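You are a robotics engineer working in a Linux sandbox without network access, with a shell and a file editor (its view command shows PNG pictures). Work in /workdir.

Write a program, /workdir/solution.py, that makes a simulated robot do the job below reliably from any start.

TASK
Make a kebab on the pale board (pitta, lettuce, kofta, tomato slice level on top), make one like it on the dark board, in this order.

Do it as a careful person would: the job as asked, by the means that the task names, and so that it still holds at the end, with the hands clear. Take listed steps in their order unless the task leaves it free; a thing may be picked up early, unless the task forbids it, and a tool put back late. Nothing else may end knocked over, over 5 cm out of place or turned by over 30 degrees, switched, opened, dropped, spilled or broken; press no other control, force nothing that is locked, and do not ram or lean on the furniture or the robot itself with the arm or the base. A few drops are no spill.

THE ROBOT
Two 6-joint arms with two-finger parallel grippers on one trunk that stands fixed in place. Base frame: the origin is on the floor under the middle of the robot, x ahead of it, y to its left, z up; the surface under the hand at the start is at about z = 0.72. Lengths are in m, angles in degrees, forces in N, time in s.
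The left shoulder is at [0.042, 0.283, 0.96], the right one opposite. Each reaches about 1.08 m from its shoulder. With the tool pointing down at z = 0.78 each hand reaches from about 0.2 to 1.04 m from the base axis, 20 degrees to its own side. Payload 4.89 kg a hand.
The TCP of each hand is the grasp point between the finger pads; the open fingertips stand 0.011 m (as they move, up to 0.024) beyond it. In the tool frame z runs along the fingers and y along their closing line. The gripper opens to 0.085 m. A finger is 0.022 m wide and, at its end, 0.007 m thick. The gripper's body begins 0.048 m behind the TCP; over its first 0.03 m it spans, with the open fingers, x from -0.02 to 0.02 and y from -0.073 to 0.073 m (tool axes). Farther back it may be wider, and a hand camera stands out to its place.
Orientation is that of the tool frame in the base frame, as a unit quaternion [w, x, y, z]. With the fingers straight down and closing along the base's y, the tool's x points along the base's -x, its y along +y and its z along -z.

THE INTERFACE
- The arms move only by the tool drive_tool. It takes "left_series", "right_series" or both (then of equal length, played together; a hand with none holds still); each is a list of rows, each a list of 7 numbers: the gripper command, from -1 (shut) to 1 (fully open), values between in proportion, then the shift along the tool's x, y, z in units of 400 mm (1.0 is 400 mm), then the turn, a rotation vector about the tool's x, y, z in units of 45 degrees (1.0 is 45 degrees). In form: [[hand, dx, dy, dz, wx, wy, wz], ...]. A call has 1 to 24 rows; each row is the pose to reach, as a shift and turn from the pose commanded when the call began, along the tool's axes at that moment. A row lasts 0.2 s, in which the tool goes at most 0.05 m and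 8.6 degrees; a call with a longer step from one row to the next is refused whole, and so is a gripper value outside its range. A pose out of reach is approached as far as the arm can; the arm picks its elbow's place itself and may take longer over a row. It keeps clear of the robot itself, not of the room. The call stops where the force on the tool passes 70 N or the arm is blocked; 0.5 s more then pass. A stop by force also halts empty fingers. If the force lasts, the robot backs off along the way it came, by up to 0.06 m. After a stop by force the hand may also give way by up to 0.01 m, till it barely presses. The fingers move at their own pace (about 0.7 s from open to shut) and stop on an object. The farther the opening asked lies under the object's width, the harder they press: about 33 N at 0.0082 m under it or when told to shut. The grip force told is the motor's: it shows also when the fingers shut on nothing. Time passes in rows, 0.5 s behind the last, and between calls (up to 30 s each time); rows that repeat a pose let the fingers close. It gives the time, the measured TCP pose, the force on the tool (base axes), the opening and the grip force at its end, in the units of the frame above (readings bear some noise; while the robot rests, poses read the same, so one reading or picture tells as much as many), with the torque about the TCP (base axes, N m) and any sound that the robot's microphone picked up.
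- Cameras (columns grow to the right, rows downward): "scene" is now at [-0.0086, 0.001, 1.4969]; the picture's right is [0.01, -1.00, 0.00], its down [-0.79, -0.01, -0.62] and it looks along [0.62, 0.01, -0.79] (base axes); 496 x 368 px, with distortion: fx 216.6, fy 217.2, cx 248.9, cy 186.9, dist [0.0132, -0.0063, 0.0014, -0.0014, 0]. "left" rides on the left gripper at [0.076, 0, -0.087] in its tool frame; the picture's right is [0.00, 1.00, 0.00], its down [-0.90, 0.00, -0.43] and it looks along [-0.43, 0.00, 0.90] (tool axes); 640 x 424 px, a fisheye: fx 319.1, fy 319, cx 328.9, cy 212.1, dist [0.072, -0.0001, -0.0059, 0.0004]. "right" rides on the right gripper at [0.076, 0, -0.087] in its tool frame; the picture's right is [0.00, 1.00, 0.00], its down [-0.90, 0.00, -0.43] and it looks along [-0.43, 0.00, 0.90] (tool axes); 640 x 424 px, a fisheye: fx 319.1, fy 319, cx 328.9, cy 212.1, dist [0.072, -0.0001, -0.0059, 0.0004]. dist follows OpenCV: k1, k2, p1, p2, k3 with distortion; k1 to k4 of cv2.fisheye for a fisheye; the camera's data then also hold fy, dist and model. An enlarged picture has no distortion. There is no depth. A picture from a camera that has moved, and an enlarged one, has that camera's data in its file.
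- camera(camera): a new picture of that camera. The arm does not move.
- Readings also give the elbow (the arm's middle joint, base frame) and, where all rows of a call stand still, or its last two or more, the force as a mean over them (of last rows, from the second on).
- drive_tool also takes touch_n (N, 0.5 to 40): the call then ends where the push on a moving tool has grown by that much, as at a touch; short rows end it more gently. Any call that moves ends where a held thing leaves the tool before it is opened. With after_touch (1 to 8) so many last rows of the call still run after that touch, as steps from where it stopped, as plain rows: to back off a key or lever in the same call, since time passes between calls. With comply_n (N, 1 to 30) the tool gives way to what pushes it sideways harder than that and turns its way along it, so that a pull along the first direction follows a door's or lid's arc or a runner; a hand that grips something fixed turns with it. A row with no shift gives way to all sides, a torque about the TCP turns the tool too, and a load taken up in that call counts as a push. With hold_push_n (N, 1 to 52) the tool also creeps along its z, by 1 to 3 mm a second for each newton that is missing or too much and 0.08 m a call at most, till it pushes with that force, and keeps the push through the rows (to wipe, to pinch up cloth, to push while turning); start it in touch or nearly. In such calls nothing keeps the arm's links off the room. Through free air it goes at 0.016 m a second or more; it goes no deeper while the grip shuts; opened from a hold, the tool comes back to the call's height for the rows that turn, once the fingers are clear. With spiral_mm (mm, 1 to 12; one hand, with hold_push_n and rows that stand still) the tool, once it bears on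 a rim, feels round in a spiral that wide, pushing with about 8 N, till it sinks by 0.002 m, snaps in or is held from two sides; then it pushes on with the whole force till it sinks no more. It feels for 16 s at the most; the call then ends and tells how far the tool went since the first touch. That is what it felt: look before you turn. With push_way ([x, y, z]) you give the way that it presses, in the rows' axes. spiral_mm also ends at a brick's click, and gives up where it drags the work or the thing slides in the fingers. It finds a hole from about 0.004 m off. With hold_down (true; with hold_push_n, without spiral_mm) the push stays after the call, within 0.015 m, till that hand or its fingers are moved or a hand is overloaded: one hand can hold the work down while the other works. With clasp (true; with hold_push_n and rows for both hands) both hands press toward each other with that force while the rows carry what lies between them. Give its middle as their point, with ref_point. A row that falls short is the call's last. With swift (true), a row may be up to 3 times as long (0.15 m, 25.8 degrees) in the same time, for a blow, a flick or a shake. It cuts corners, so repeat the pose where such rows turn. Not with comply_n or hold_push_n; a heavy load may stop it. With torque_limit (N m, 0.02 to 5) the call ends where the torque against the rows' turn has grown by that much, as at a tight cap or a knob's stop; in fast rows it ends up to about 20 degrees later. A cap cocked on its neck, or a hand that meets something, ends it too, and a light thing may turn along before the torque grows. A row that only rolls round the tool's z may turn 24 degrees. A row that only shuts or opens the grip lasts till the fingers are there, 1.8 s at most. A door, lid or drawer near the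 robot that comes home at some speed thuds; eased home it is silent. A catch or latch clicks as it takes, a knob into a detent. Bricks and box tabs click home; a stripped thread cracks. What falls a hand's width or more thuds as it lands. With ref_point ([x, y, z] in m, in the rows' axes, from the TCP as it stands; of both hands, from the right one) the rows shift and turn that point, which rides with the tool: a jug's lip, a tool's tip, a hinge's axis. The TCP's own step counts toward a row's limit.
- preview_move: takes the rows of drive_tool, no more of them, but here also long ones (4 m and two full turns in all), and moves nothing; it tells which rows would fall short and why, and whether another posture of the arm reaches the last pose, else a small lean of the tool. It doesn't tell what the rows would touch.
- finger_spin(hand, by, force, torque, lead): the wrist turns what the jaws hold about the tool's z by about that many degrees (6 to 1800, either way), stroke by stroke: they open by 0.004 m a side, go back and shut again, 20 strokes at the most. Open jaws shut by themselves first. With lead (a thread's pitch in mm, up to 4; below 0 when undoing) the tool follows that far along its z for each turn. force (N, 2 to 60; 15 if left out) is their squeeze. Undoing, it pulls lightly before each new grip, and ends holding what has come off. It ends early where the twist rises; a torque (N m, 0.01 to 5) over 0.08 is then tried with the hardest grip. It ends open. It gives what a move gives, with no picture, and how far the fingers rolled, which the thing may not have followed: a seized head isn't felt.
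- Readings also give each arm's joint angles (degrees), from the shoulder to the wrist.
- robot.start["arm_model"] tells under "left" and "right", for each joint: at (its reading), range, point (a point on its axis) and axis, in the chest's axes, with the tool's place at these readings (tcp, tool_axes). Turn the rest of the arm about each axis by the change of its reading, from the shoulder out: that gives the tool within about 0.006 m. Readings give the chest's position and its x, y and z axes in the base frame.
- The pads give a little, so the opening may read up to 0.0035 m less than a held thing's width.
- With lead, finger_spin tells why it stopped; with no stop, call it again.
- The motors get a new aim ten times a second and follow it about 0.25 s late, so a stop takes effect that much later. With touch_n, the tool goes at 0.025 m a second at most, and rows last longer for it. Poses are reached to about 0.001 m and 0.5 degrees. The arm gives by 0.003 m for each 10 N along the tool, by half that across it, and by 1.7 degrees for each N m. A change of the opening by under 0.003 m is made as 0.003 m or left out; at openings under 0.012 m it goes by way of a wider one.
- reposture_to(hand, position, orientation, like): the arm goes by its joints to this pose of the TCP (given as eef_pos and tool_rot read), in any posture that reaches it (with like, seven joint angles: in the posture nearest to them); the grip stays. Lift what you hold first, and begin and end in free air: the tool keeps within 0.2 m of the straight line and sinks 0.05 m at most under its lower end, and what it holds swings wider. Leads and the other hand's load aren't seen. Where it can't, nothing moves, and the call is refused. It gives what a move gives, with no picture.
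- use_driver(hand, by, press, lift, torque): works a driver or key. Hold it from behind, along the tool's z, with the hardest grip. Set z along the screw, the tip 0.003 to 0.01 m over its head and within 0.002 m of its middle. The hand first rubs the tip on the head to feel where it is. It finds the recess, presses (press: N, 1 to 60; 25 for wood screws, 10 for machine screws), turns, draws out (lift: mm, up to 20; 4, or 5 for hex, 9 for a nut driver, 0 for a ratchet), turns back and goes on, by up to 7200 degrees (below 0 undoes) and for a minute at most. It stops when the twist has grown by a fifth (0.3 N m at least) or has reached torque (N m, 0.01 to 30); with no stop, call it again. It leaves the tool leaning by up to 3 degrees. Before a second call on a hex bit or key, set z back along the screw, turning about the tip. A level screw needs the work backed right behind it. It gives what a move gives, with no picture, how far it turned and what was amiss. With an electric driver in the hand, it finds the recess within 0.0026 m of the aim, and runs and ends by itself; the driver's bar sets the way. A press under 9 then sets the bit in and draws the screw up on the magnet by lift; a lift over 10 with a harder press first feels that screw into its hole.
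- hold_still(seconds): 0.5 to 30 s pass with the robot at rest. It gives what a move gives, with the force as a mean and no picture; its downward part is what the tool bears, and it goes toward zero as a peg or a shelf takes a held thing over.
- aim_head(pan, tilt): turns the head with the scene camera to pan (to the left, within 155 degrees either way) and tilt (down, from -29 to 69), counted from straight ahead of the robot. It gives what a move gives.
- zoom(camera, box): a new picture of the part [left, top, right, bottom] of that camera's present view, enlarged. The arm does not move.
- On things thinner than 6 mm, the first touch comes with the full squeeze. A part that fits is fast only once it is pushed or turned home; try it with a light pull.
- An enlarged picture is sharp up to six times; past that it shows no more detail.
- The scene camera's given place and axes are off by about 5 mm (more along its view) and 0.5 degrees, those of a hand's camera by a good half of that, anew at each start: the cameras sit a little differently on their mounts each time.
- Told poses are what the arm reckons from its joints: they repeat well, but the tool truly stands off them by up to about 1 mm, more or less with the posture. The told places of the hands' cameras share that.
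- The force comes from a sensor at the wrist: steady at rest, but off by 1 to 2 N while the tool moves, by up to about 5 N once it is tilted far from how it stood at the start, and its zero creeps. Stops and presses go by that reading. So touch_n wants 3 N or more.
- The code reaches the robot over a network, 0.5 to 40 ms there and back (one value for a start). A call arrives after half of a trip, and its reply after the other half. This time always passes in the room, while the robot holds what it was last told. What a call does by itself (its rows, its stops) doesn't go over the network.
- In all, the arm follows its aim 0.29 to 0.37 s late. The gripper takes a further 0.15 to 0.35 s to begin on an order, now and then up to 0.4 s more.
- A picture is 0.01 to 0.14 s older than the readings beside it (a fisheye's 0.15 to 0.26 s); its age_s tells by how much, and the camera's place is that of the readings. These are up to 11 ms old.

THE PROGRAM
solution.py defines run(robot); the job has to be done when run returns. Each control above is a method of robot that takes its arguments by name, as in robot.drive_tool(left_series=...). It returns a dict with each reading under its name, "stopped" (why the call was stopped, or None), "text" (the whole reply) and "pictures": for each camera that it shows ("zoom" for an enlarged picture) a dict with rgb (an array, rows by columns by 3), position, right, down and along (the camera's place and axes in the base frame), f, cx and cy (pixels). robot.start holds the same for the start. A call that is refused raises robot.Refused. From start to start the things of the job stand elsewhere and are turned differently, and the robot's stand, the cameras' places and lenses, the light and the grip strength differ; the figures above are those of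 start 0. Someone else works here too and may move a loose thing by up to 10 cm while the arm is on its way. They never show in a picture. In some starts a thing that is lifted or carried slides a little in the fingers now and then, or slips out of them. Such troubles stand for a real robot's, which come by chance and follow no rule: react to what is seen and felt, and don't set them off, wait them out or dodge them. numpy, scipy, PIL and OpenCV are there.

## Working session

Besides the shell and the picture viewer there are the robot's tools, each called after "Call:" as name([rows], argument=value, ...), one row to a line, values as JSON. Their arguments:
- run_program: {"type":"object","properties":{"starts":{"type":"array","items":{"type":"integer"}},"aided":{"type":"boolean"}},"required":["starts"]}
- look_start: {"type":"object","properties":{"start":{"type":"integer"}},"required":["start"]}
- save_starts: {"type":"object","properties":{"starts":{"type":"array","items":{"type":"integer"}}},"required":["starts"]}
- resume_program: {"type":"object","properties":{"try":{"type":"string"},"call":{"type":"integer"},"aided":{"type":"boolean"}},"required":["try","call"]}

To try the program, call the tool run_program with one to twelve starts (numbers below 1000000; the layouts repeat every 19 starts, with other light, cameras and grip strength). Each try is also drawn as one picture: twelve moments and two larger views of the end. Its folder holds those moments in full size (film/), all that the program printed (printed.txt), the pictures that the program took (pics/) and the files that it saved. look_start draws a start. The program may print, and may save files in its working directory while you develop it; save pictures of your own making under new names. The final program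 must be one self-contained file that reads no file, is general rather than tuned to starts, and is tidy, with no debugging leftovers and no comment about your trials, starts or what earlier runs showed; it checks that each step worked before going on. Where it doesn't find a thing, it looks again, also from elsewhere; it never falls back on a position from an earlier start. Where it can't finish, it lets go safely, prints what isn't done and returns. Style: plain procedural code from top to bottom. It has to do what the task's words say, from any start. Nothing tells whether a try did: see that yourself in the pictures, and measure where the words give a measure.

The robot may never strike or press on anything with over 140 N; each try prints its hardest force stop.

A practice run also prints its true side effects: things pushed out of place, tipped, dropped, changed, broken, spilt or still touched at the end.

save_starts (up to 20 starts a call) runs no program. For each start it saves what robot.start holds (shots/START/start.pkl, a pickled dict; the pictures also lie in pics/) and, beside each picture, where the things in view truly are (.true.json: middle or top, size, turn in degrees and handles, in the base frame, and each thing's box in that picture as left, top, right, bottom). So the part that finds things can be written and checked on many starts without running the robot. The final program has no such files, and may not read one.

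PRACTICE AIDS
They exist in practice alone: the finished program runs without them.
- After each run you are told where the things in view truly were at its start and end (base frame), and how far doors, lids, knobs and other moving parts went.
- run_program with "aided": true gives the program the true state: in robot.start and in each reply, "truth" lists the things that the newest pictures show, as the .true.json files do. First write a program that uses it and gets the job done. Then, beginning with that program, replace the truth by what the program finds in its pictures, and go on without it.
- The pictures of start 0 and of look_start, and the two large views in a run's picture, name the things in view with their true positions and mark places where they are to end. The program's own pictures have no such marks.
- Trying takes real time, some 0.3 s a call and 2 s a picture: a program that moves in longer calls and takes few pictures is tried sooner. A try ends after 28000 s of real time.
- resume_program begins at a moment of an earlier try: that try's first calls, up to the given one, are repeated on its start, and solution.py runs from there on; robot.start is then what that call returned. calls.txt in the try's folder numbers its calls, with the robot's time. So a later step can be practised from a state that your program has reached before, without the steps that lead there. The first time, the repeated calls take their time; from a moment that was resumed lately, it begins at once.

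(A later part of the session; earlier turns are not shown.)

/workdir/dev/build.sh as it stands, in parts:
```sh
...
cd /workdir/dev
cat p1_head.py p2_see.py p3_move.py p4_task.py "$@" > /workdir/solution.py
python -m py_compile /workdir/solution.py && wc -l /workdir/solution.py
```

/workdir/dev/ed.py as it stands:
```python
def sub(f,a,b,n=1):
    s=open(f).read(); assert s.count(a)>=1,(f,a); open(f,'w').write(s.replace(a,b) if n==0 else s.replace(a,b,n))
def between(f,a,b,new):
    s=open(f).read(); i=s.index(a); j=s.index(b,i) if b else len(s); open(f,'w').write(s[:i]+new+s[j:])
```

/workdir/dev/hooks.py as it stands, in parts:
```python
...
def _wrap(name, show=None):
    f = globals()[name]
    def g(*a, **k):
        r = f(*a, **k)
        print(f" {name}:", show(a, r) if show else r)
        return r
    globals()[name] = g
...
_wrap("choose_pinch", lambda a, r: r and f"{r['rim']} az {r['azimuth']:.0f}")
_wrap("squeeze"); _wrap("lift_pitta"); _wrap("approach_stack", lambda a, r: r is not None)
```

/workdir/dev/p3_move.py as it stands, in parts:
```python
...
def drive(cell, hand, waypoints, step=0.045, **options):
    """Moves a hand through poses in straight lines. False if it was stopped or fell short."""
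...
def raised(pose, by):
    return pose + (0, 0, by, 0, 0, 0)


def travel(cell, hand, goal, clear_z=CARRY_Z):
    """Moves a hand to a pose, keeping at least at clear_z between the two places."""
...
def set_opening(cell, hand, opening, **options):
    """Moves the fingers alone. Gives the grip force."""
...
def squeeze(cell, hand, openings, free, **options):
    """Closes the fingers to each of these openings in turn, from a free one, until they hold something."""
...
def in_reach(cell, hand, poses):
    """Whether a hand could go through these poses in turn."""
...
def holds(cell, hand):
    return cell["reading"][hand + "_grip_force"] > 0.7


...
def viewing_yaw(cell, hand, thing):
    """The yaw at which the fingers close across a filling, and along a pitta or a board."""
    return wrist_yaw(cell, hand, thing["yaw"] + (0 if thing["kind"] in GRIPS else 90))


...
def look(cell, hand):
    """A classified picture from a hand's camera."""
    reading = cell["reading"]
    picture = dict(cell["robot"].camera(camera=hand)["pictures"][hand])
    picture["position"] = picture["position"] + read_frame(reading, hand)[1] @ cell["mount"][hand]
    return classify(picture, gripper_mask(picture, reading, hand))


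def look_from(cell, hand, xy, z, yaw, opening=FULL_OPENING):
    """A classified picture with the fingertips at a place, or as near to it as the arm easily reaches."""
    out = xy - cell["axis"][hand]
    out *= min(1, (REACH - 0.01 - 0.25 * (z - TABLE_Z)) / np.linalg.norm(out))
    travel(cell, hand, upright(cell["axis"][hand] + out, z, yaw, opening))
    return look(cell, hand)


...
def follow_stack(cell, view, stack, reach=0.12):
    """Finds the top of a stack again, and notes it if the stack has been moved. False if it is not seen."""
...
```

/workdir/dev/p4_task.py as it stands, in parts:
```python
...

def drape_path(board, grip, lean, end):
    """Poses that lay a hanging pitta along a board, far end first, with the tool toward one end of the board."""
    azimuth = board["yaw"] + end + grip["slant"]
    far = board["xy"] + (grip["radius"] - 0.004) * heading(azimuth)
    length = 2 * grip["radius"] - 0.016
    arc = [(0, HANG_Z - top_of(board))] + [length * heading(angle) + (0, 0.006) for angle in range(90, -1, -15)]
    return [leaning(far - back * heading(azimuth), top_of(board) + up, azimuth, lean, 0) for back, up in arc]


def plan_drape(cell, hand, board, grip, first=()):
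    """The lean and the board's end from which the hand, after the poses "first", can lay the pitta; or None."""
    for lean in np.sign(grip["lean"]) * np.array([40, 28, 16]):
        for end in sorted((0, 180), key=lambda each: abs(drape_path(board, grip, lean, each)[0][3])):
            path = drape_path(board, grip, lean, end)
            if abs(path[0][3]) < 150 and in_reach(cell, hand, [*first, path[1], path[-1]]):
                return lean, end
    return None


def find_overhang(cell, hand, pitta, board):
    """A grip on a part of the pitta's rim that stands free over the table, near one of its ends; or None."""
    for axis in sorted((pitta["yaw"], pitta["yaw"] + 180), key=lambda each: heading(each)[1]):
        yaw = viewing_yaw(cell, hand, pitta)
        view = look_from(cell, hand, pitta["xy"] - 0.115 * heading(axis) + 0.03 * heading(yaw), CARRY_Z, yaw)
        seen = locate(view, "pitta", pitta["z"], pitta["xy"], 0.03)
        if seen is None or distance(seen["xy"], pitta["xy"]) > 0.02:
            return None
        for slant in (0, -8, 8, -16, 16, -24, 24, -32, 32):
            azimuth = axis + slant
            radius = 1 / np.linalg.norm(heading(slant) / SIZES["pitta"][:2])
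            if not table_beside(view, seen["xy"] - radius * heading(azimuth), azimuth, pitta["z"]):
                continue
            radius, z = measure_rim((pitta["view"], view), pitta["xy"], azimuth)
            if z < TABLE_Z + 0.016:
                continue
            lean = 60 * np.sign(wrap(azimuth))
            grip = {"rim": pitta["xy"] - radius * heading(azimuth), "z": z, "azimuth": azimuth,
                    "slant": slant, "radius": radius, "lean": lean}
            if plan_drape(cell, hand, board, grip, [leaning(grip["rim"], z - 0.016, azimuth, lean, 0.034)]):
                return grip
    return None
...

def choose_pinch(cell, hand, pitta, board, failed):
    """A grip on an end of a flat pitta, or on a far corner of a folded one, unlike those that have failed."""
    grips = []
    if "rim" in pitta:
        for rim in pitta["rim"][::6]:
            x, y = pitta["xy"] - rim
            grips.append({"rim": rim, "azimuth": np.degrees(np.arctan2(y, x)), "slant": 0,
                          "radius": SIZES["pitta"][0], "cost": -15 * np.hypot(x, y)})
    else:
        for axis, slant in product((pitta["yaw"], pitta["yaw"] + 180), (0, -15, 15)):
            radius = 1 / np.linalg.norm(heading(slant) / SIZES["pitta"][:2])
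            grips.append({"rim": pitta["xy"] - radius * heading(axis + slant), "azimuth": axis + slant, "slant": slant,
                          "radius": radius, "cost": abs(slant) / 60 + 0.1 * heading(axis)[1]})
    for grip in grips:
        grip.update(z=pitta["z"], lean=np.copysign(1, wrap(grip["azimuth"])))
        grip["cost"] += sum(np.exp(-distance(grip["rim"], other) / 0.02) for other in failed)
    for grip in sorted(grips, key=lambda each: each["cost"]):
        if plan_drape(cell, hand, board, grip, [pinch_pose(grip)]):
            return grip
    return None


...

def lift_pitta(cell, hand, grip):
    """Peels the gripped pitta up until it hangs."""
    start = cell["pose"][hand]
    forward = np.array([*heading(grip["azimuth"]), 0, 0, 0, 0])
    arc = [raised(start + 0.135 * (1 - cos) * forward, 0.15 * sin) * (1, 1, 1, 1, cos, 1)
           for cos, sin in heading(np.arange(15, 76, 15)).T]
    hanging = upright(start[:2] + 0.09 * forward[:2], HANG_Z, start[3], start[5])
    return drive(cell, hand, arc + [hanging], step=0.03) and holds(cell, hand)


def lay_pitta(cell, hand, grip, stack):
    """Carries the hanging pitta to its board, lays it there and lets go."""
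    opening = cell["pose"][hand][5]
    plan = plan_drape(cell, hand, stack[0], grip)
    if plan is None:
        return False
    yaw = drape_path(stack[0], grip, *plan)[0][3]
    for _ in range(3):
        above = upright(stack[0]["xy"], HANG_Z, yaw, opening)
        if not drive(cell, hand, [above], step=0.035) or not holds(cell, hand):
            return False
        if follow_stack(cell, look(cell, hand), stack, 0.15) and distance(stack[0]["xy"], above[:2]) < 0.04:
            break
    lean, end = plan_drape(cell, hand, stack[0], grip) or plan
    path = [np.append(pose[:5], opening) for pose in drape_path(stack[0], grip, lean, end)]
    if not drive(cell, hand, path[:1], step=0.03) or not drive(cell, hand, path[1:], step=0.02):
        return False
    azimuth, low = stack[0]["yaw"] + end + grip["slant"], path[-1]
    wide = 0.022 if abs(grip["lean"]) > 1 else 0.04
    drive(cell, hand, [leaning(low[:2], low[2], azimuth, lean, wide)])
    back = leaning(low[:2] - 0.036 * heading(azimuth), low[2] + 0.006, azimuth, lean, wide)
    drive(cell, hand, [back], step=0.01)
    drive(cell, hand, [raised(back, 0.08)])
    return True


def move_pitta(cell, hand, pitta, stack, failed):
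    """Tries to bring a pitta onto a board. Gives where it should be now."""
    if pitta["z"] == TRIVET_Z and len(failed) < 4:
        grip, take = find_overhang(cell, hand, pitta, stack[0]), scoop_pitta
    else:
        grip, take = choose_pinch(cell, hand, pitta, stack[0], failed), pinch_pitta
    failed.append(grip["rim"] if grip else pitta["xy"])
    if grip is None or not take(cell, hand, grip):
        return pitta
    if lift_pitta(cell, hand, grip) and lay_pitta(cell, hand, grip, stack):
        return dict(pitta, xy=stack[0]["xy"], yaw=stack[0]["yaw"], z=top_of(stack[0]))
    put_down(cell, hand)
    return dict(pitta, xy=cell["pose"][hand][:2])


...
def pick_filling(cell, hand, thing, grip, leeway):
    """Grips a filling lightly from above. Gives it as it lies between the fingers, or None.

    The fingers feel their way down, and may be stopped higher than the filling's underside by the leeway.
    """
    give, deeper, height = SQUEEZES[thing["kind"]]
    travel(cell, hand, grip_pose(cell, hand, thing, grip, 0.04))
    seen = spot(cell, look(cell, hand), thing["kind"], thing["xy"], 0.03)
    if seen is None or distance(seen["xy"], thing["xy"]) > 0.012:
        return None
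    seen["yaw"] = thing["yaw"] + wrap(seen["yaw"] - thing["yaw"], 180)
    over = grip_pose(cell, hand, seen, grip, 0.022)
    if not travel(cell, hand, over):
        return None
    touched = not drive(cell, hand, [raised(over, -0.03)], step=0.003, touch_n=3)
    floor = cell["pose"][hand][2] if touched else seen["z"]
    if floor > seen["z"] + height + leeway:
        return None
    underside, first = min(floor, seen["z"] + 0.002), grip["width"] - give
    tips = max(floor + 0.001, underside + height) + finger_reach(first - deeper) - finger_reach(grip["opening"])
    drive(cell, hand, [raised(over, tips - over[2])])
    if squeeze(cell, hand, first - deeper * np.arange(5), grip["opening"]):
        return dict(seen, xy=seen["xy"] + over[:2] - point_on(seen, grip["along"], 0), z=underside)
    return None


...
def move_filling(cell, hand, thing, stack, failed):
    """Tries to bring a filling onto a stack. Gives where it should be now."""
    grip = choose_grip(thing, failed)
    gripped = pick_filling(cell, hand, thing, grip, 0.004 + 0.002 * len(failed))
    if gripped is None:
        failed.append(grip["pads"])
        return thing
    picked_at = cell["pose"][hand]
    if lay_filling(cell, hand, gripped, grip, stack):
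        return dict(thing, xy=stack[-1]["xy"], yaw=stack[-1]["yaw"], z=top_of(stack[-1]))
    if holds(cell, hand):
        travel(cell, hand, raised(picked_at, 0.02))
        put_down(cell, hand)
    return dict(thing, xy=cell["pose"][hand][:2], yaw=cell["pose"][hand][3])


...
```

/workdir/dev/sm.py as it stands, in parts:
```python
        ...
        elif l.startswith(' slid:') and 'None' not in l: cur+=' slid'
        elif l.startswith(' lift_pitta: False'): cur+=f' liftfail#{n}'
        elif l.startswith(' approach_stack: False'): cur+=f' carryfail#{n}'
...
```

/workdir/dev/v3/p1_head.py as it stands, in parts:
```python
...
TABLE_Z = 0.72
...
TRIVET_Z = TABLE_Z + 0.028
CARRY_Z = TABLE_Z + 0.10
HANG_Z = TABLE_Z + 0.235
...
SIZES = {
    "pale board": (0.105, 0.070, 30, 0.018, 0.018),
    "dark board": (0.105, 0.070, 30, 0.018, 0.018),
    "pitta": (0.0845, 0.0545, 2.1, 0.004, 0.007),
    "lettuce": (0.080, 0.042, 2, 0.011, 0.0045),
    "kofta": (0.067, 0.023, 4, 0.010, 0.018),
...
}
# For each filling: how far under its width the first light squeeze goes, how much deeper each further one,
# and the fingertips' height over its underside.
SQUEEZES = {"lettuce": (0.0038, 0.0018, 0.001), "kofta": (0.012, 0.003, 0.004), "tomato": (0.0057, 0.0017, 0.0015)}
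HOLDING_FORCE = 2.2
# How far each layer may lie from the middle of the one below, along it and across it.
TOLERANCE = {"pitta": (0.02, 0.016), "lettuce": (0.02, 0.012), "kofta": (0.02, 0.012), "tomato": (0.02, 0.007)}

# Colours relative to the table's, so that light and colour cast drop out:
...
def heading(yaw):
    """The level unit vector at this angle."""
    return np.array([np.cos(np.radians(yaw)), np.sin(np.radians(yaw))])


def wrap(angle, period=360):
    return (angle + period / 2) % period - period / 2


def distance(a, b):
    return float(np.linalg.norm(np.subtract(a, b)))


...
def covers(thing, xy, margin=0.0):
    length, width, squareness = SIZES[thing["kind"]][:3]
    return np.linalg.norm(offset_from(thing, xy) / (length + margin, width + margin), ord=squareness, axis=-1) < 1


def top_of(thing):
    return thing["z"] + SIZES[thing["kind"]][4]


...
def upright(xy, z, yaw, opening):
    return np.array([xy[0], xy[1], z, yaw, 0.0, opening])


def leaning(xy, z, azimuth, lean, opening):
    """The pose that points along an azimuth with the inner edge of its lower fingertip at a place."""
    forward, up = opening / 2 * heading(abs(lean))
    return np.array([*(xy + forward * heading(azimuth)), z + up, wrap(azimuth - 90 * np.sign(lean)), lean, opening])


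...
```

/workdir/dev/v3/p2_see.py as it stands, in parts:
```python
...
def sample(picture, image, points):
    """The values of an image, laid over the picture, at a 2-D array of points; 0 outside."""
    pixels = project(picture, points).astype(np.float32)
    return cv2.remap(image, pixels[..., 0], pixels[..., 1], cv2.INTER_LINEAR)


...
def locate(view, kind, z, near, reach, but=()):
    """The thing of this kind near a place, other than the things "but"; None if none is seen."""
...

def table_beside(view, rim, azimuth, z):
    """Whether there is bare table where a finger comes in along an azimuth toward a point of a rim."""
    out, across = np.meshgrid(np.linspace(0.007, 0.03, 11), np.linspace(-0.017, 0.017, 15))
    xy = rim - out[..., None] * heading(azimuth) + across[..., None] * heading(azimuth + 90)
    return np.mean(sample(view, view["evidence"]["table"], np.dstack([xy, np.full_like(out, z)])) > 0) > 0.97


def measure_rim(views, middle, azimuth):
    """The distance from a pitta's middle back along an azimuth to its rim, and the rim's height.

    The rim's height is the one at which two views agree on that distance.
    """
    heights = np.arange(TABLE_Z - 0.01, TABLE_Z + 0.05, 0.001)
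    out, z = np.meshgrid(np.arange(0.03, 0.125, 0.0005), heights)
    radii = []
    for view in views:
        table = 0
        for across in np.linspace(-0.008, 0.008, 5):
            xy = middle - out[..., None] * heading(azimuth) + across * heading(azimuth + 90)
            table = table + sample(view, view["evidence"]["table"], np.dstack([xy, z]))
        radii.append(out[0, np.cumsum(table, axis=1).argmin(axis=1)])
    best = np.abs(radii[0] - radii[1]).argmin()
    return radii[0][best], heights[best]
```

View /tmp/a.png

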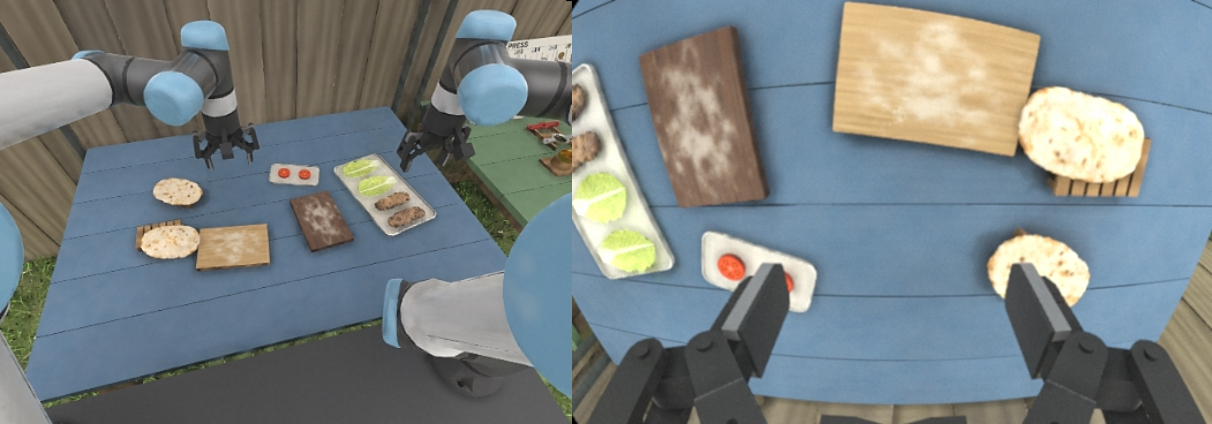

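```bash
cd /workdir/dev; mkdir -p v4; cp p?_*.py v4/; python - <<'E'
from ed import *
sub('p1_head.py','''# For each filling: how far under its width the first light squeeze goes, how much deeper each further one,
# and the fingertips' height over its underside.
SQUEEZES = {"lettuce": (0.0038, 0.0018, 0.001), "kofta": (0.012, 0.003, 0.004), "tomato": (0.0057, 0.0017, 0.0015)}
HOLDING_FORCE = 2.2
''','''# For each filling: how far under its width the first light squeeze goes, how much deeper each further one,
# and the fingertips' best and highest place over its underside.
SQUEEZES = {"lettuce": (0.0038, 0.0018, 0.001, 0.010), "kofta": (0.012, 0.003, 0.004, 0.009),
            "tomato": (0.0057, 0.0017, 0.0015, 0.0055)}
HOLDING_FORCE = 2.2
RIM_DEPTH = 0.016  # how much of a pitta's rim is taken between the fingers
''')
sub('p4_task.py','''    The fingers feel their way down, and may be stopped higher than the filling's underside by the leeway.
    """
    give, deeper, height = SQUEEZES[thing["kind"]]''','''    The fingers feel their way down, and may be stopped higher than usual by the leeway.
    """
    give, deeper, height, highest = SQUEEZES[thing["kind"]]''')
sub('p4_task.py','if floor > seen["z"] + height + leeway:','if floor > seen["z"] + highest + leeway:')
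sub('p4_task.py','0.004 + 0.002 * len(failed))','0.0015 * len(failed))')
between('p2_see.py','def table_beside','def measure_rim','''def table_beside(view, rim, azimuth, z, length):
    """Whether only bare table shows on a strip along which a hand comes in toward a point of a rim."""
    out, across = np.meshgrid(np.linspace(0.007, length, 25), np.linspace(-0.017, 0.017, 15))
    xy = rim - out[..., None] * heading(azimuth) + across[..., None] * heading(azimuth + 90)
    table = sample(view, view["evidence"]["table"], np.dstack([xy, np.full_like(out, z)]))
    return np.sum(table < 0) < 0.03 * np.sum(table > 0)


def bread_on_fingers(view, pose):
    """Whether a pitta shows right at the fingertips of an upright hand."""
    across, down = np.meshgrid(np.linspace(-0.6, 0.6, 13) * pose[5], np.linspace(-0.008, 0.008, 9))
    xy = pose[:2] + across[..., None] * heading(pose[3] + 90)
    bread = sample(view, view["evidence"]["pitta"], np.dstack([xy, pose[2] - down]))
    return np.mean(bread > 0) > 0.15


''')
between('p4_task.py','def drape_path','def choose_pinch','''def drape_path(board, grip, lean, end):
    """Poses that lay a hanging pitta along a board, far end first, with the tool toward one end of the board."""
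    azimuth = board["yaw"] + end + grip["slant"]
    far = board["xy"] + (grip["radius"] - 0.009) * heading(azimuth)
    length = 2 * grip["radius"] - 0.004 - RIM_DEPTH
    arc = [(0, HANG_Z - top_of(board), 0.1)]
    arc += [(*(length * heading(angle) + (0, 0.006)), 1 - angle / 100) for angle in range(90, -1, -15)]
    return [leaning(far - back * heading(azimuth), top_of(board) + up, azimuth, share * lean, 0)
            for back, up, share in arc]


def kebab_behind(cell, xy, azimuth):
    """Whether the gripper's body, leaning back from a place, would stand over a kebab."""
    body = xy - np.outer(np.linspace(0.06, 0.17, 12), heading(azimuth))
    return any(covers(layer, body, 0.03).any() for stack in cell["stacks"].values() for layer in stack[2:])


def plan_drape(cell, hand, board, grip, first=()):
    """The lean and the board's end from which the hand, after the poses "first", can lay the pitta; or None."""
    for lean in np.sign(grip["lean"]) * np.array([40, 26, 14]):
        for end in sorted((0, 180), key=lambda each: abs(drape_path(board, grip, lean, each)[0][3])):
            path = drape_path(board, grip, lean, end)
            if abs(lean) > 30 and kebab_behind(cell, path[-1][:2], board["yaw"] + end + grip["slant"]):
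                continue
            if abs(path[0][3]) < 150 and in_reach(cell, hand, [*first, path[1], path[-1]]):
                return lean, end
    return None


def find_overhang(cell, hand, pitta, board):
    """A grip on a part of the pitta's rim that stands free over the table, near one of its ends; or None."""
    for axis in sorted((pitta["yaw"], pitta["yaw"] + 180), key=lambda each: heading(each)[1]):
        yaw = viewing_yaw(cell, hand, pitta)
        view = look_from(cell, hand, pitta["xy"] - 0.115 * heading(axis) + 0.03 * heading(yaw), CARRY_Z, yaw)
        seen = locate(view, "pitta", pitta["z"], pitta["xy"], 0.03)
        if seen is None or distance(seen["xy"], pitta["xy"]) > 0.02:
            return None
        for (lean, room), slant in product(((60, 0.15), (40, 0.03)), (0, -8, 8, -16, 16, -24, 24, -32, 32)):
            azimuth = axis + slant
            rim = seen["xy"] - heading(azimuth) / np.linalg.norm(heading(slant) / SIZES["pitta"][:2])
            if not table_beside(view, rim, azimuth, pitta["z"], 0.03) or kebab_behind(cell, rim, azimuth):
                continue
            radius, z = measure_rim((pitta["view"], view), pitta["xy"], azimuth)
            if z < TABLE_Z + 0.016 or not table_beside(view, rim, azimuth, pitta["z"], room):
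                continue
            grip = {"rim": pitta["xy"] - radius * heading(azimuth), "z": z, "azimuth": azimuth,
                    "slant": slant, "radius": radius, "lean": np.copysign(lean, wrap(azimuth))}
            if plan_drape(cell, hand, board, grip, scoop_path(grip)[:2]):
                return grip
    return None


def scoop_path(grip):
    """Poses that slide the lower finger under the free rim and bring it up as the fingers close."""
    azimuth, lean = grip["azimuth"], grip["lean"]
    outside, under, inside = (grip["rim"] + (RIM_DEPTH - back) * heading(azimuth) for back in (0.028, 0.003, 0))
    low = max(grip["z"] - 0.016, TABLE_Z + 0.009)
    return [leaning(outside, low, azimuth, lean, 0.046), leaning(under, low, azimuth, lean, 0.046),
            leaning(under, low + 0.009, azimuth, lean, 0.028),
            np.append(leaning(inside, TRIVET_Z + 0.004, azimuth, lean, 0)[:5], 0.014)]


def scoop_pitta(cell, hand, grip):
    """Takes the free rim by its two faces."""
    outside, under, *closing = scoop_path(grip)
    if not travel(cell, hand, raised(outside, 0.04)):
        return False
    if drive(cell, hand, [outside, under], step=0.005, touch_n=4):
        for pose in closing:
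            drive(cell, hand, [pose])
        if squeeze(cell, hand, (0.003, 0.0015), 0.014):
            return True
    drive(cell, hand, [raised(outside, 0.007), raised(outside, 0.05)], step=0.02)
    return False


''')
between('p4_task.py','def lay_pitta','def move_pitta','''def drape_pitta(cell, hand, grip, stack):
    """Carries the hanging pitta to its board and lays it there. Gives the azimuth along which it lies, or None."""
    opening = cell["pose"][hand][5]
    plan = plan_drape(cell, hand, stack[0], grip)
    if plan is None:
        return None
    yaw = drape_path(stack[0], grip, *plan)[0][3]
    for _ in range(3):
        above = upright(stack[0]["xy"], HANG_Z, yaw, opening)
        if not drive(cell, hand, [above], step=0.035) or not holds(cell, hand):
            return None
        if follow_stack(cell, look(cell, hand), stack, 0.15) and distance(stack[0]["xy"], above[:2]) < 0.04:
            break
    lean, end = plan_drape(cell, hand, stack[0], grip) or plan
    path = [np.append(pose[:5], opening) for pose in drape_path(stack[0], grip, lean, end)]
    if drive(cell, hand, path[:1], step=0.03) and drive(cell, hand, path[1:], step=0.02):
        return stack[0]["yaw"] + end + grip["slant"]
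    return None


def leave_pitta(cell, hand, grip, azimuth):
    """Opens the fingers and draws them out from the laid pitta's rim. False if it clings to them."""
    low = cell["pose"][hand]
    wide = 0.022 if abs(grip["lean"]) > 1 else 0.04
    drive(cell, hand, [leaning(low[:2], low[2], azimuth, low[4], wide)])
    back = leaning(low[:2] - 0.04 * heading(azimuth), low[2] + 0.004, azimuth, low[4], wide)
    drive(cell, hand, [back], step=0.01)
    drive(cell, hand, [upright(back[:2], back[2] + 0.045, back[3], wide)])
    return not bread_on_fingers(look(cell, hand), cell["pose"][hand])


def lay_pitta(cell, hand, grip, stack):
    """Lifts the gripped pitta, lays it on its board and lets go."""
    azimuth = grip["azimuth"]
    for _ in range(3):
        if not lift_pitta(cell, hand, azimuth):
            return False
        azimuth = drape_pitta(cell, hand, grip, stack)
        if azimuth is None:
            return False
        if leave_pitta(cell, hand, grip, azimuth):
            return True
        set_opening(cell, hand, 0)
    return False


''')
sub('p4_task.py','if lift_pitta(cell, hand, grip) and lay_pitta(cell, hand, grip, stack):','if lay_pitta(cell, hand, grip, stack):')
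between('p4_task.py','def lift_pitta','def drape_pitta','''def lift_pitta(cell, hand, azimuth):
    """Peels the gripped pitta up until it hangs."""
    start = cell["pose"][hand]
    forward = np.array([*heading(azimuth), 0, 0, 0, 0])
    arc = [raised(start + 0.135 * (1 - cos) * forward, 0.15 * sin) * (1, 1, 1, 1, cos, 1)
           for cos, sin in heading(np.arange(15, 76, 15)).T]
    hanging = upright(start[:2] + 0.09 * forward[:2], HANG_Z, start[3], start[5])
    return drive(cell, hand, arc + [hanging], step=0.03) and holds(cell, hand)


''')
sub('hooks.py','_wrap("squeeze");','_wrap("squeeze"); _wrap("leave_pitta");')
sub('sm.py',"        elif l.startswith(' lift_pitta: False')","        elif l.startswith(' leave_pitta: False'): cur+=f' CLING#{n}'\n        elif l.startswith(' lift_pitta: False')")
E
./build.sh hooks.py
```

```text
1043 /workdir/solution.py
```

Call:
run_program(starts=[19,20,21,22,23,24,25,31,32,34,35,36], aided=true)

```text
start 19: the program ran to its end; ended at 542 s after 338 calls; force stops 0; side effects: none; picture: runs/035_start19/film.png
truly, at the start (base frame, m): warm pitta middle [0.524, 0.403, 0.751]; warm pitta middle [0.839, 0.341, 0.751]; cos lettuce leaf middle [0.555, -0.323, 0.732], turned -89.0 degrees; cos lettuce leaf middle [0.653, -0.321, 0.732], turned -89.0 degrees; lamb kofta middle [0.401, -0.33, 0.734]; lamb kofta middle [0.473, -0.331, 0.733]; tomato slice middle [0.738, -0.039, 0.729]; tomato slice middle [0.709, -0.109, 0.729]; pale board middle [0.622, 0.167, 0.729], turned -87.0 degrees; dark board middle [0.485, -0.055, 0.729], turned 168.0 degrees; white fillings tray middle [0.531, -0.325, 0.726], turned -89.0 degrees; slatted trivet middle [0.524, 0.403, 0.734], turned -83.0 degrees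; white tomato dish middle [0.724, -0.074, 0.724], turned -112.0 degrees; slatted trivet middle [0.839, 0.341, 0.734], turned -71.0 degrees
truly, at the end (base frame, m): warm pitta middle [0.619, 0.146, 0.741]; warm pitta middle [0.461, -0.036, 0.741]; cos lettuce leaf middle [0.617, 0.152, 0.751], turned -89.0 degrees; cos lettuce leaf middle [0.653, -0.321, 0.732], turned -89.0 degrees; lamb kofta middle [0.401, -0.33, 0.734]; lamb kofta middle [0.618, 0.149, 0.756]; tomato slice middle [0.618, 0.149, 0.77]; tomato slice middle [0.709, -0.109, 0.729]; pale board middle [0.622, 0.167, 0.729], turned -87.0 degrees; dark board middle [0.485, -0.055, 0.729], turned 168.0 degrees; slatted trivet middle [0.524, 0.403, 0.734], turned -83.0 degrees; white fillings tray middle [0.531, -0.325, 0.726], turned -89.0 degrees
Not done: the kebab on the dark board lacks its pitta and all that comes after it.

start 20: the program ran to its end; ended at 443 s after 285 calls; force stops 0; side effects: none; picture: runs/035_start20/film.png
truly, at the start (base frame, m): warm pitta middle [0.484, 0.404, 0.751]; warm pitta middle [0.777, 0.371, 0.751]; cos lettuce leaf middle [0.535, -0.346, 0.732], turned -105.0 degrees; cos lettuce leaf middle [0.631, -0.371, 0.732], turned -105.0 degrees; lamb kofta middle [0.386, -0.31, 0.734]; lamb kofta middle [0.455, -0.33, 0.733]; tomato slice middle [0.723, 0.197, 0.729]; tomato slice middle [0.736, 0.122, 0.729]; pale board middle [0.435, 0.21, 0.729], turned -25.0 degrees; dark board middle [0.461, -0.011, 0.729], turned 178.0 degrees; slatted trivet middle [0.484, 0.403, 0.734], turned -55.0 degrees; white fillings tray middle [0.513, -0.341, 0.726], turned -105.0 degrees; slatted trivet middle [0.777, 0.372, 0.734], turned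 -80.0 degrees; white tomato dish middle [0.729, 0.159, 0.724], turned -80.0 degrees
truly, at the end (base frame, m): warm pitta middle [0.44, 0.213, 0.742]; warm pitta middle [0.525, -0.006, 0.745]; cos lettuce leaf middle [0.535, -0.346, 0.732], turned -105.0 degrees; cos lettuce leaf middle [0.435, 0.207, 0.75], turned 154.0 degrees; lamb kofta middle [0.386, -0.31, 0.734]; lamb kofta middle [0.439, 0.206, 0.756]; tomato slice middle [0.723, 0.197, 0.729]; tomato slice middle [0.434, 0.211, 0.77]; pale board middle [0.435, 0.21, 0.729], turned -25.0 degrees; dark board middle [0.462, -0.01, 0.729], turned 178.0 degrees; slatted trivet middle [0.484, 0.403, 0.734], turned -55.0 degrees; white fillings tray middle [0.513, -0.341, 0.726], turned -105.0 degrees
Not done: the kebab on the dark board lacks its pitta and all that comes after it.

start 21: the program ran to its end; ended at 234 s after 161 calls; force stops 0; side effects: none; picture: runs/035_start21/film.png
truly, at the start (base frame, m): warm pitta middle [0.536, 0.471, 0.751]; warm pitta middle [0.807, 0.341, 0.751]; cos lettuce leaf middle [0.621, -0.28, 0.732], turned -89.0 degrees; cos lettuce leaf middle [0.72, -0.278, 0.732], turned -89.0 degrees; lamb kofta middle [0.468, -0.286, 0.734]; lamb kofta middle [0.539, -0.287, 0.733]; tomato slice middle [0.878, 0.063, 0.729]; tomato slice middle [0.841, -0.003, 0.729]; pale board middle [0.487, 0.238, 0.729], turned 93.0 degrees; dark board middle [0.678, -0.035, 0.729], turned -88.0 degrees; slatted trivet middle [0.808, 0.341, 0.734], turned -123.0 degrees; white fillings tray middle [0.598, -0.282, 0.726], turned -89.0 degrees; slatted trivet middle [0.536, 0.47, 0.734], turned -70.0 degrees; white tomato dish middle [0.859, 0.03, 0.724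], turned -120.0 degrees
truly, at the end (base frame, m): warm pitta middle [0.487, 0.234, 0.741]; warm pitta middle [0.679, -0.042, 0.741]; cos lettuce leaf middle [0.476, 0.236, 0.75], turned -87.0 degrees; cos lettuce leaf middle [0.678, -0.042, 0.75], turned -84.0 degrees; lamb kofta middle [0.675, -0.044, 0.756]; lamb kofta middle [0.477, 0.232, 0.756]; tomato slice middle [0.674, -0.045, 0.77]; tomato slice middle [0.478, 0.238, 0.77]; pale board middle [0.487, 0.238, 0.729], turned 93.0 degrees; dark board middle [0.678, -0.035, 0.729], turned -88.0 degrees; slatted trivet middle [0.536, 0.47, 0.734], turned -70.0 degrees; white fillings tray middle [0.598, -0.282, 0.726], turned -89.0 degrees
Both kebabs are made.

start 22: the program ran to its end; ended at 259 s after 185 calls; force stops 0; side effects: none; picture: runs/035_start22/film.png
truly, at the start (base frame, m): warm pitta middle [0.55, 0.214, 0.745]; warm pitta middle [0.746, 0.192, 0.751]; cos lettuce leaf middle [0.63, -0.489, 0.732], turned -78.0 degrees; cos lettuce leaf middle [0.727, -0.468, 0.732], turned -78.0 degrees; lamb kofta middle [0.481, -0.524, 0.734]; lamb kofta middle [0.551, -0.511, 0.733]; tomato slice middle [0.771, -0.183, 0.729]; tomato slice middle [0.746, -0.255, 0.729]; pale board middle [0.498, 0.034, 0.729], turned -98.0 degrees; dark board middle [0.536, -0.249, 0.729], turned 5.0 degrees; slatted trivet middle [0.746, 0.193, 0.734], turned -120.0 degrees; slatted trivet middle [0.585, 0.25, 0.734], turned -90.0 degrees; white fillings tray middle [0.608, -0.495, 0.726], turned -78.0 degrees; white tomato dish middle [0.759, -0.219, 0.724], turned -109.0 degrees
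truly, at the end (base frame, m): warm pitta middle [0.5, 0.035, 0.747]; warm pitta middle [0.494, 0.032, 0.741]; cos lettuce leaf middle [0.63, -0.48, 0.732], turned -87.0 degrees; cos lettuce leaf middle [0.493, 0.031, 0.755], turned -81.0 degrees; lamb kofta middle [0.481, -0.524, 0.734]; lamb kofta middle [0.493, 0.027, 0.761]; tomato slice middle [0.491, 0.03, 0.775]; tomato slice middle [0.746, -0.255, 0.729]; pale board middle [0.498, 0.034, 0.729], turned -98.0 degrees; dark board middle [0.536, -0.249, 0.729], turned 5.0 degrees; white fillings tray middle [0.608, -0.495, 0.726], turned -78.0 degrees; slatted trivet middle [0.585, 0.25, 0.734], turned -90.0 degrees
Not done: the kebab on the dark board lacks its pitta and all that comes after it.

start 23: the program ran to its end; ended at 131 s after 112 calls; force stops 0; side effects: none; picture: runs/035_start23/film.png
truly, at the start (base frame, m): warm pitta middle [0.583, 0.417, 0.751]; warm pitta middle [0.894, 0.389, 0.751]; cos lettuce leaf middle [0.871, -0.24, 0.732], turned -106.0 degrees; cos lettuce leaf middle [0.965, -0.268, 0.732], turned -106.0 degrees; lamb kofta middle [0.722, -0.201, 0.734]; lamb kofta middle [0.79, -0.223, 0.733]; tomato slice middle [0.863, 0.1, 0.729]; tomato slice middle [0.863, 0.024, 0.729]; pale board middle [0.616, 0.194, 0.729], turned 171.0 degrees; dark board middle [0.478, -0.022, 0.729], turned 8.0 degrees; slatted trivet middle [0.582, 0.416, 0.734], turned -121.0 degrees; white fillings tray middle [0.848, -0.236, 0.726], turned -106.0 degrees
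truly, at the end (base frame, m): warm pitta middle [0.616, 0.193, 0.742]; warm pitta middle [0.894, 0.389, 0.751]; cos lettuce leaf middle [0.625, 0.193, 0.752], turned 173.0 degrees; cos lettuce leaf middle [0.965, -0.268, 0.732], turned -106.0 degrees; lamb kofta middle [0.722, -0.201, 0.734]; lamb kofta middle [0.789, -0.223, 0.733]; tomato slice middle [0.863, 0.1, 0.729]; tomato slice middle [0.863, 0.024, 0.729]; pale board middle [0.616, 0.194, 0.729], turned 171.0 degrees; dark board middle [0.478, -0.022, 0.729], turned 8.0 degrees; slatted trivet middle [0.582, 0.416, 0.734], turned -121.0 degrees
Not done: the kebab on the pale board lacks its kofta and all that comes after it.

start 24: the program ran to its end; ended at 251 s after 154 calls; force stops 0; side effects: none; picture: runs/035_start24/film.png
truly, at the start (base frame, m): warm pitta middle [0.676, 0.364, 0.751]; warm pitta middle [0.861, 0.327, 0.751]; cos lettuce leaf middle [0.702, -0.382, 0.732], turned -89.0 degrees; cos lettuce leaf middle [0.801, -0.381, 0.732], turned -89.0 degrees; lamb kofta middle [0.549, -0.386, 0.734]; lamb kofta middle [0.62, -0.388, 0.733]; tomato slice middle [0.913, 0.127, 0.729]; tomato slice middle [0.872, 0.062, 0.729]; pale board middle [0.635, 0.163, 0.729], turned 2.0 degrees; dark board middle [0.605, -0.088, 0.729], turned -40.0 degrees; slatted trivet middle [0.676, 0.364, 0.734], turned -97.0 degrees; white fillings tray middle [0.679, -0.384, 0.726], turned -89.0 degrees; slatted trivet middle [0.861, 0.327, 0.734], turned -66.0 degrees
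truly, at the end (base frame, m): warm pitta middle [0.639, 0.16, 0.742]; warm pitta middle [0.604, -0.095, 0.741]; cos lettuce leaf middle [0.614, -0.101, 0.75], turned 136.0 degrees; cos lettuce leaf middle [0.638, 0.159, 0.75], turned -179.0 degrees; lamb kofta middle [0.613, -0.103, 0.756]; lamb kofta middle [0.634, 0.158, 0.756]; tomato slice middle [0.609, -0.099, 0.77]; tomato slice middle [0.634, 0.158, 0.77]; pale board middle [0.635, 0.163, 0.729], turned 2.0 degrees; dark board middle [0.605, -0.088, 0.729], turned -40.0 degrees; slatted trivet middle [0.676, 0.364, 0.734], turned -97.0 degrees; white fillings tray middle [0.679, -0.384, 0.726], turned -89.0 degrees
Both kebabs are made.

start 25: the program ran to its end; ended at 265 s after 195 calls; force stops 0; side effects: warm pitta is still touched; picture: runs/035_start25/film.png
truly, at the start (base frame, m): warm pitta middle [0.507, 0.411, 0.751]; warm pitta middle [0.786, 0.324, 0.751]; cos lettuce leaf middle [0.648, -0.342, 0.732], turned -102.0 degrees; cos lettuce leaf middle [0.745, -0.363, 0.732], turned -102.0 degrees; lamb kofta middle [0.498, -0.312, 0.734]; lamb kofta middle [0.567, -0.33, 0.733]; tomato slice middle [0.776, 0.097, 0.729]; tomato slice middle [0.768, 0.022, 0.729]; pale board middle [0.548, 0.179, 0.729], turned -107.0 degrees; dark board middle [0.589, -0.074, 0.729], turned -97.0 degrees; white fillings tray middle [0.625, -0.339, 0.726], turned -102.0 degrees; slatted trivet middle [0.786, 0.324, 0.734], turned -66.0 degrees; white tomato dish middle [0.772, 0.059, 0.724], turned -96.0 degrees; slatted trivet middle [0.507, 0.41, 0.734], turned -91.0 degrees
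truly, at the end (base frame, m): warm pitta middle [0.55, 0.176, 0.742]; warm pitta middle [0.443, 0.507, 0.914]; cos lettuce leaf middle [0.545, 0.17, 0.75], turned -109.0 degrees; cos lettuce leaf middle [0.75, -0.365, 0.732], turned -102.0 degrees; lamb kofta middle [0.503, -0.315, 0.734]; lamb kofta middle [0.544, 0.168, 0.756]; tomato slice middle [0.776, 0.097, 0.729]; tomato slice middle [0.546, 0.171, 0.77]; pale board middle [0.548, 0.179, 0.729], turned -107.0 degrees; dark board middle [0.589, -0.074, 0.729], turned -97.0 degrees; slatted trivet middle [0.507, 0.41, 0.734], turned -91.0 degrees; white fillings tray middle [0.631, -0.341, 0.726], turned -102.0 degrees
Not done: the kebab on the dark board lacks its pitta and all that comes after it.

start 31: the program ran to its end; ended at 216 s after 150 calls; force stops 0; side effects: none; picture: runs/035_start31/film.png
truly, at the start (base frame, m): warm pitta middle [0.572, 0.267, 0.751]; warm pitta middle [0.826, 0.259, 0.751]; cos lettuce leaf middle [0.708, -0.441, 0.732], turned -110.0 degrees; cos lettuce leaf middle [0.801, -0.475, 0.732], turned -110.0 degrees; lamb kofta middle [0.563, -0.39, 0.734]; lamb kofta middle [0.629, -0.418, 0.733]; tomato slice middle [0.846, -0.039, 0.729]; tomato slice middle [0.831, -0.113, 0.729]; pale board middle [0.572, 0.072, 0.729], turned -174.0 degrees; dark board middle [0.558, -0.138, 0.729], turned -83.0 degrees; white fillings tray middle [0.686, -0.434, 0.726], turned -110.0 degrees; slatted trivet middle [0.571, 0.266, 0.734], turned -110.0 degrees; slatted trivet middle [0.826, 0.26, 0.734], turned -58.0 degrees
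truly, at the end (base frame, m): warm pitta middle [0.573, 0.073, 0.741]; warm pitta middle [0.567, -0.128, 0.741]; cos lettuce leaf middle [0.57, 0.074, 0.75], turned -174.0 degrees; cos lettuce leaf middle [0.569, -0.129, 0.75], turned -95.0 degrees; lamb kofta middle [0.567, -0.129, 0.756]; lamb kofta middle [0.566, 0.073, 0.756]; tomato slice middle [0.565, 0.072, 0.77]; tomato slice middle [0.567, -0.129, 0.77]; pale board middle [0.572, 0.072, 0.729], turned -174.0 degrees; dark board middle [0.558, -0.138, 0.729], turned -83.0 degrees; white fillings tray middle [0.686, -0.434, 0.726], turned -110.0 degrees; slatted trivet middle [0.571, 0.266, 0.734], turned -110.0 degrees
Both kebabs are made.

start 32: the program ran to its end; ended at 230 s after 163 calls; force stops 0; side effects: none; picture: runs/035_start32/film.png
truly, at the start (base frame, m): warm pitta middle [0.46, 0.426, 0.751]; warm pitta middle [0.752, 0.332, 0.751]; cos lettuce leaf middle [0.565, -0.298, 0.732], turned -89.0 degrees; cos lettuce leaf middle [0.663, -0.296, 0.732], turned -89.0 degrees; lamb kofta middle [0.411, -0.303, 0.734]; lamb kofta middle [0.482, -0.304, 0.733]; tomato slice middle [0.739, 0.0, 0.729]; tomato slice middle [0.766, -0.071, 0.729]; pale board middle [0.535, 0.196, 0.729], turned -134.0 degrees; dark board middle [0.568, -0.061, 0.729], turned -92.0 degrees; slatted trivet middle [0.752, 0.332, 0.734], turned -121.0 degrees; white fillings tray middle [0.541, -0.3, 0.726], turned -89.0 degrees; white tomato dish middle [0.753, -0.035, 0.724], turned -70.0 degrees; slatted trivet middle [0.459, 0.425, 0.734], turned -60.0 degrees
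truly, at the end (base frame, m): warm pitta middle [0.568, -0.058, 0.741]; warm pitta middle [0.534, 0.192, 0.741]; cos lettuce leaf middle [0.566, -0.062, 0.75], turned -91.0 degrees; cos lettuce leaf middle [0.531, 0.204, 0.75], turned -133.0 degrees; lamb kofta middle [0.565, -0.064, 0.756]; lamb kofta middle [0.529, 0.202, 0.756]; tomato slice middle [0.532, 0.202, 0.77]; tomato slice middle [0.566, -0.061, 0.77]; pale board middle [0.535, 0.196, 0.729], turned -134.0 degrees; dark board middle [0.568, -0.061, 0.729], turned -92.0 degrees; slatted trivet middle [0.459, 0.425, 0.734], turned -60.0 degrees; white fillings tray middle [0.541, -0.3, 0.726], turned -89.0 degrees
Both kebabs are made.

start 34: the program ran to its end; ended at 268 s after 197 calls; force stops 0; side effects: none; picture: runs/035_start34/film.png
truly, at the start (base frame, m): warm pitta middle [0.62, 0.332, 0.751]; warm pitta middle [0.793, 0.301, 0.751]; cos lettuce leaf middle [0.666, -0.4, 0.732], turned -87.0 degrees; cos lettuce leaf middle [0.764, -0.395, 0.732], turned -87.0 degrees; lamb kofta middle [0.513, -0.412, 0.734]; lamb kofta middle [0.584, -0.411, 0.733]; tomato slice middle [0.831, -0.101, 0.729]; tomato slice middle [0.864, -0.169, 0.729]; pale board middle [0.56, 0.09, 0.729], turned 16.0 degrees; dark board middle [0.625, -0.13, 0.729], turned -92.0 degrees; white fillings tray middle [0.643, -0.403, 0.726], turned -87.0 degrees; slatted trivet middle [0.62, 0.331, 0.734], turned -80.0 degrees; slatted trivet middle [0.794, 0.302, 0.734], turned -105.0 degrees
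truly, at the end (base frame, m): warm pitta middle [0.56, 0.091, 0.741]; warm pitta middle [0.62, -0.124, 0.741]; cos lettuce leaf middle [0.552, 0.09, 0.75], turned 15.0 degrees; cos lettuce leaf middle [0.642, -0.127, 0.755], turned -73.0 degrees; lamb kofta middle [0.611, -0.128, 0.757]; lamb kofta middle [0.551, 0.09, 0.756]; tomato slice middle [0.611, -0.126, 0.771]; tomato slice middle [0.554, 0.088, 0.77]; pale board middle [0.56, 0.09, 0.729], turned 16.0 degrees; dark board middle [0.625, -0.13, 0.729], turned -92.0 degrees; white fillings tray middle [0.643, -0.403, 0.726], turned -87.0 degrees; slatted trivet middle [0.62, 0.331, 0.734], turned -80.0 degrees
Both kebabs are made.

start 35: the program ran to its end; ended at 298 s after 211 calls; force stops 0; side effects: none; picture: runs/035_start35/film.png
truly, at the start (base frame, m): warm pitta middle [0.59, 0.415, 0.751]; warm pitta middle [0.798, 0.289, 0.751]; cos lettuce leaf middle [0.652, -0.303, 0.732], turned -86.0 degrees; cos lettuce leaf middle [0.75, -0.296, 0.732], turned -86.0 degrees; lamb kofta middle [0.499, -0.317, 0.734]; lamb kofta middle [0.571, -0.315, 0.733]; tomato slice middle [0.813, 0.083, 0.729]; tomato slice middle [0.794, 0.01, 0.729]; pale board middle [0.587, 0.173, 0.729], turned 92.0 degrees; dark board middle [0.55, -0.064, 0.729], turned -86.0 degrees; white fillings tray middle [0.629, -0.306, 0.726], turned -86.0 degrees; slatted trivet middle [0.59, 0.414, 0.734], turned -67.0 degrees; slatted trivet middle [0.798, 0.29, 0.734], turned -70.0 degrees
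truly, at the end (base frame, m): warm pitta middle [0.591, 0.169, 0.742]; warm pitta middle [0.549, -0.053, 0.741]; cos lettuce leaf middle [0.589, 0.158, 0.75], turned -92.0 degrees; cos lettuce leaf middle [0.552, -0.058, 0.75], turned -71.0 degrees; lamb kofta middle [0.55, -0.059, 0.756]; lamb kofta middle [0.589, 0.155, 0.757]; tomato slice middle [0.549, -0.058, 0.77]; tomato slice middle [0.589, 0.16, 0.77]; pale board middle [0.587, 0.173, 0.729], turned 92.0 degrees; dark board middle [0.55, -0.064, 0.729], turned -86.0 degrees; slatted trivet middle [0.59, 0.414, 0.734], turned -67.0 degrees; white fillings tray middle [0.623, -0.307, 0.726], turned -86.0 degrees
Both kebabs are made.

start 36: the program ran to its end; ended at 375 s after 294 calls; force stops 0; side effects: none; picture: runs/035_start36/film.png
truly, at the start (base frame, m): warm pitta middle [0.568, 0.327, 0.751]; warm pitta middle [0.81, 0.268, 0.751]; cos lettuce leaf middle [0.717, -0.449, 0.732], turned -97.0 degrees; cos lettuce leaf middle [0.815, -0.461, 0.732], turned -97.0 degrees; lamb kofta middle [0.564, -0.433, 0.734]; lamb kofta middle [0.635, -0.444, 0.733]; tomato slice middle [0.831, -0.029, 0.729]; tomato slice middle [0.875, -0.092, 0.729]; pale board middle [0.599, 0.062, 0.729], turned 8.0 degrees; dark board middle [0.559, -0.156, 0.729], turned 84.0 degrees; white fillings tray middle [0.694, -0.447, 0.726], turned -97.0 degrees; slatted trivet middle [0.568, 0.326, 0.734], turned -103.0 degrees; slatted trivet middle [0.81, 0.268, 0.734], turned -124.0 degrees
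truly, at the end (base frame, m): warm pitta middle [0.599, 0.057, 0.741]; warm pitta middle [0.547, -0.192, 0.742]; cos lettuce leaf middle [0.603, 0.058, 0.75], turned -163.0 degrees; cos lettuce leaf middle [0.815, -0.461, 0.732], turned -97.0 degrees; lamb kofta middle [0.564, -0.433, 0.734]; lamb kofta middle [0.6, 0.057, 0.756]; tomato slice middle [0.6, 0.058, 0.77]; tomato slice middle [0.875, -0.092, 0.729]; pale board middle [0.599, 0.062, 0.729], turned 8.0 degrees; dark board middle [0.559, -0.156, 0.729], turned 84.0 degrees; slatted trivet middle [0.568, 0.326, 0.734], turned -103.0 degrees; white fillings tray middle [0.694, -0.447, 0.726], turned -97.0 degrees
Not done: the kebab on the dark board lacks its pitta and all that comes after it.
```

```bash
cd /workdir/dev; python sm.py '035_*'; grep -h "Not done" ../runs/035_*/log.txt | sort | uniq -c
```

```text
035_start19 heap#5 7.0N(pinch) | 4.9N | 4.4N | 3.4N | 26.1N heap#95 25.6N(pinch) heap#114 10.1N(pinch) CLING#129 CLING#141 CLING#153 heap#159 24.7N(pinch) heap#178 7.3N(pinch) heap#195 8.9N(pinch) LOST#201 liftfail#201 heap#204 25.7N(pinch) CLING#219 CLING#231 CLING#243 heap#249 26.8N(pinch) heap#267 6.6N(pinch) heap#284 25.6N(pinch) heap#301 7.7N(pinch) heap#318 27.8N(pinch) heap#336 | Not done: the kebab on the dark board lacks its pitta and al t=541.6
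035_start20 34.1N | 3.7N | 4.7N | 3.9N | 35.0N heap#105 34.1N(pinch) LOST#111 liftfail#111 heap#112 34.7N(pinch) heap#135 36.1N(pinch) heap#155 35.1N(pinch) heap#174 35.7N(pinch) heap#193 32.1N(pinch) LOST#199 liftfail#199 heap#200 36.4N(pinch) heap#219 8.5N(pinch) LOST#225 liftfail#225 heap#226 11.9N(pinch) heap#245 33.9N(pinch) heap#264 35.8N(pinch) heap#283 | Not done: the kebab on the dark board lacks its pitta and al t=442.8
035_start21 8.6N | 9.5N | 4.8N | 5.3N | 8.0N | 2.5N | 5.2N | 4.5N | t=234.1
035_start22 5.1N CLING#24 CLING#36 CLING#48 5.6N | 4.8N | 3.9N | 3.9N | gone#131 search heap#140 nogrip#146 miss#146 gone#149 search gone#156 search gone#163 search0 | Not done: the kebab on the dark board lacks its pitta and al t=258.9
035_start23 26.7N | nogrip#45 miss#45 5.2N | miss#64 miss#68 miss#72 miss#76 miss#80 miss#84 miss#88 miss#92 miss#96 miss#100 miss#104 miss#108 | Not done: the kebab on the pale board lacks its kofta and al t=130.5
035_start24 30.2N | 3.7N slid | 4.4N | 4.3N | 9.0N | 5.1N | 5.1N | 4.3N | t=251.4
035_start25 19.1N | 4.3N | 2.6N | 3.5N | 19.5N LOST#88 liftfail#88 19.2N 18.8N(pinch) LOST#121 liftfail#121 gone#130 search gone#137 search gone#144 search gone#151 search gone#158 search gone#165 search gone#172 search gone#179 search heap#184 nogrip#190 miss#190 gone#193 | Not done: the kebab on the dark board lacks its pitta and al t=265.0
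035_start31 22.9N | 4.9N | 4.6N | 3.7N | 23.8N | 3.0N | 4.6N | 3.9N | t=215.8
035_start32 30.8N LOST#15 liftfail#15 30.8N | 4.3N slid | 6.1N | 4.5N | 30.7N | 5.2N | 5.9N | 3.9N | t=229.6
035_start34 36.9N | 5.4N | 5.6N | 4.5N | 15.6N | 3.0N LOST#110 carryfail#110 2.7N carryfail#124 4.6N LOST#138 carryfail#138 4.6N | 5.3N LOST#164 carryfail#164 5.0N LOST#178 | 3.7N | t=267.8
035_start35 16.6N | 6.2N | 4.3N | 3.3N | 17.1N 11.3N(pinch) | 3.7N LOST#129 carryfail#129 6.0N LOST#139 carryfail#139 5.6N LOST#149 carryfail#149 3.0N LOST#159 carryfail#159 4.5N | 5.0N | 3.3N | t=297.7
035_start36 18.0N | 4.8N | 4.0N | 3.6N | miss#87 miss#97 miss#107 miss#117 18.5N(pinch) heap#138 19.6N(pinch) heap#158 8.3N(pinch) heap#175 18.0N(pinch) heap#192 18.3N(pinch) heap#212 18.2N(pinch) CLING#230 CLING#244 CLING#258 heap#264 17.6N(pinch) heap#284 13.4N(pinch) LOST#291 liftfail#291 heap#292 | Not done: the kebab on the dark board lacks its pitta and al t=375.1
      5 Not done: the kebab on the dark board lacks its pitta and all that comes after it.
      1 Not done: the kebab on the pale board lacks its kofta and all that comes after it.
```

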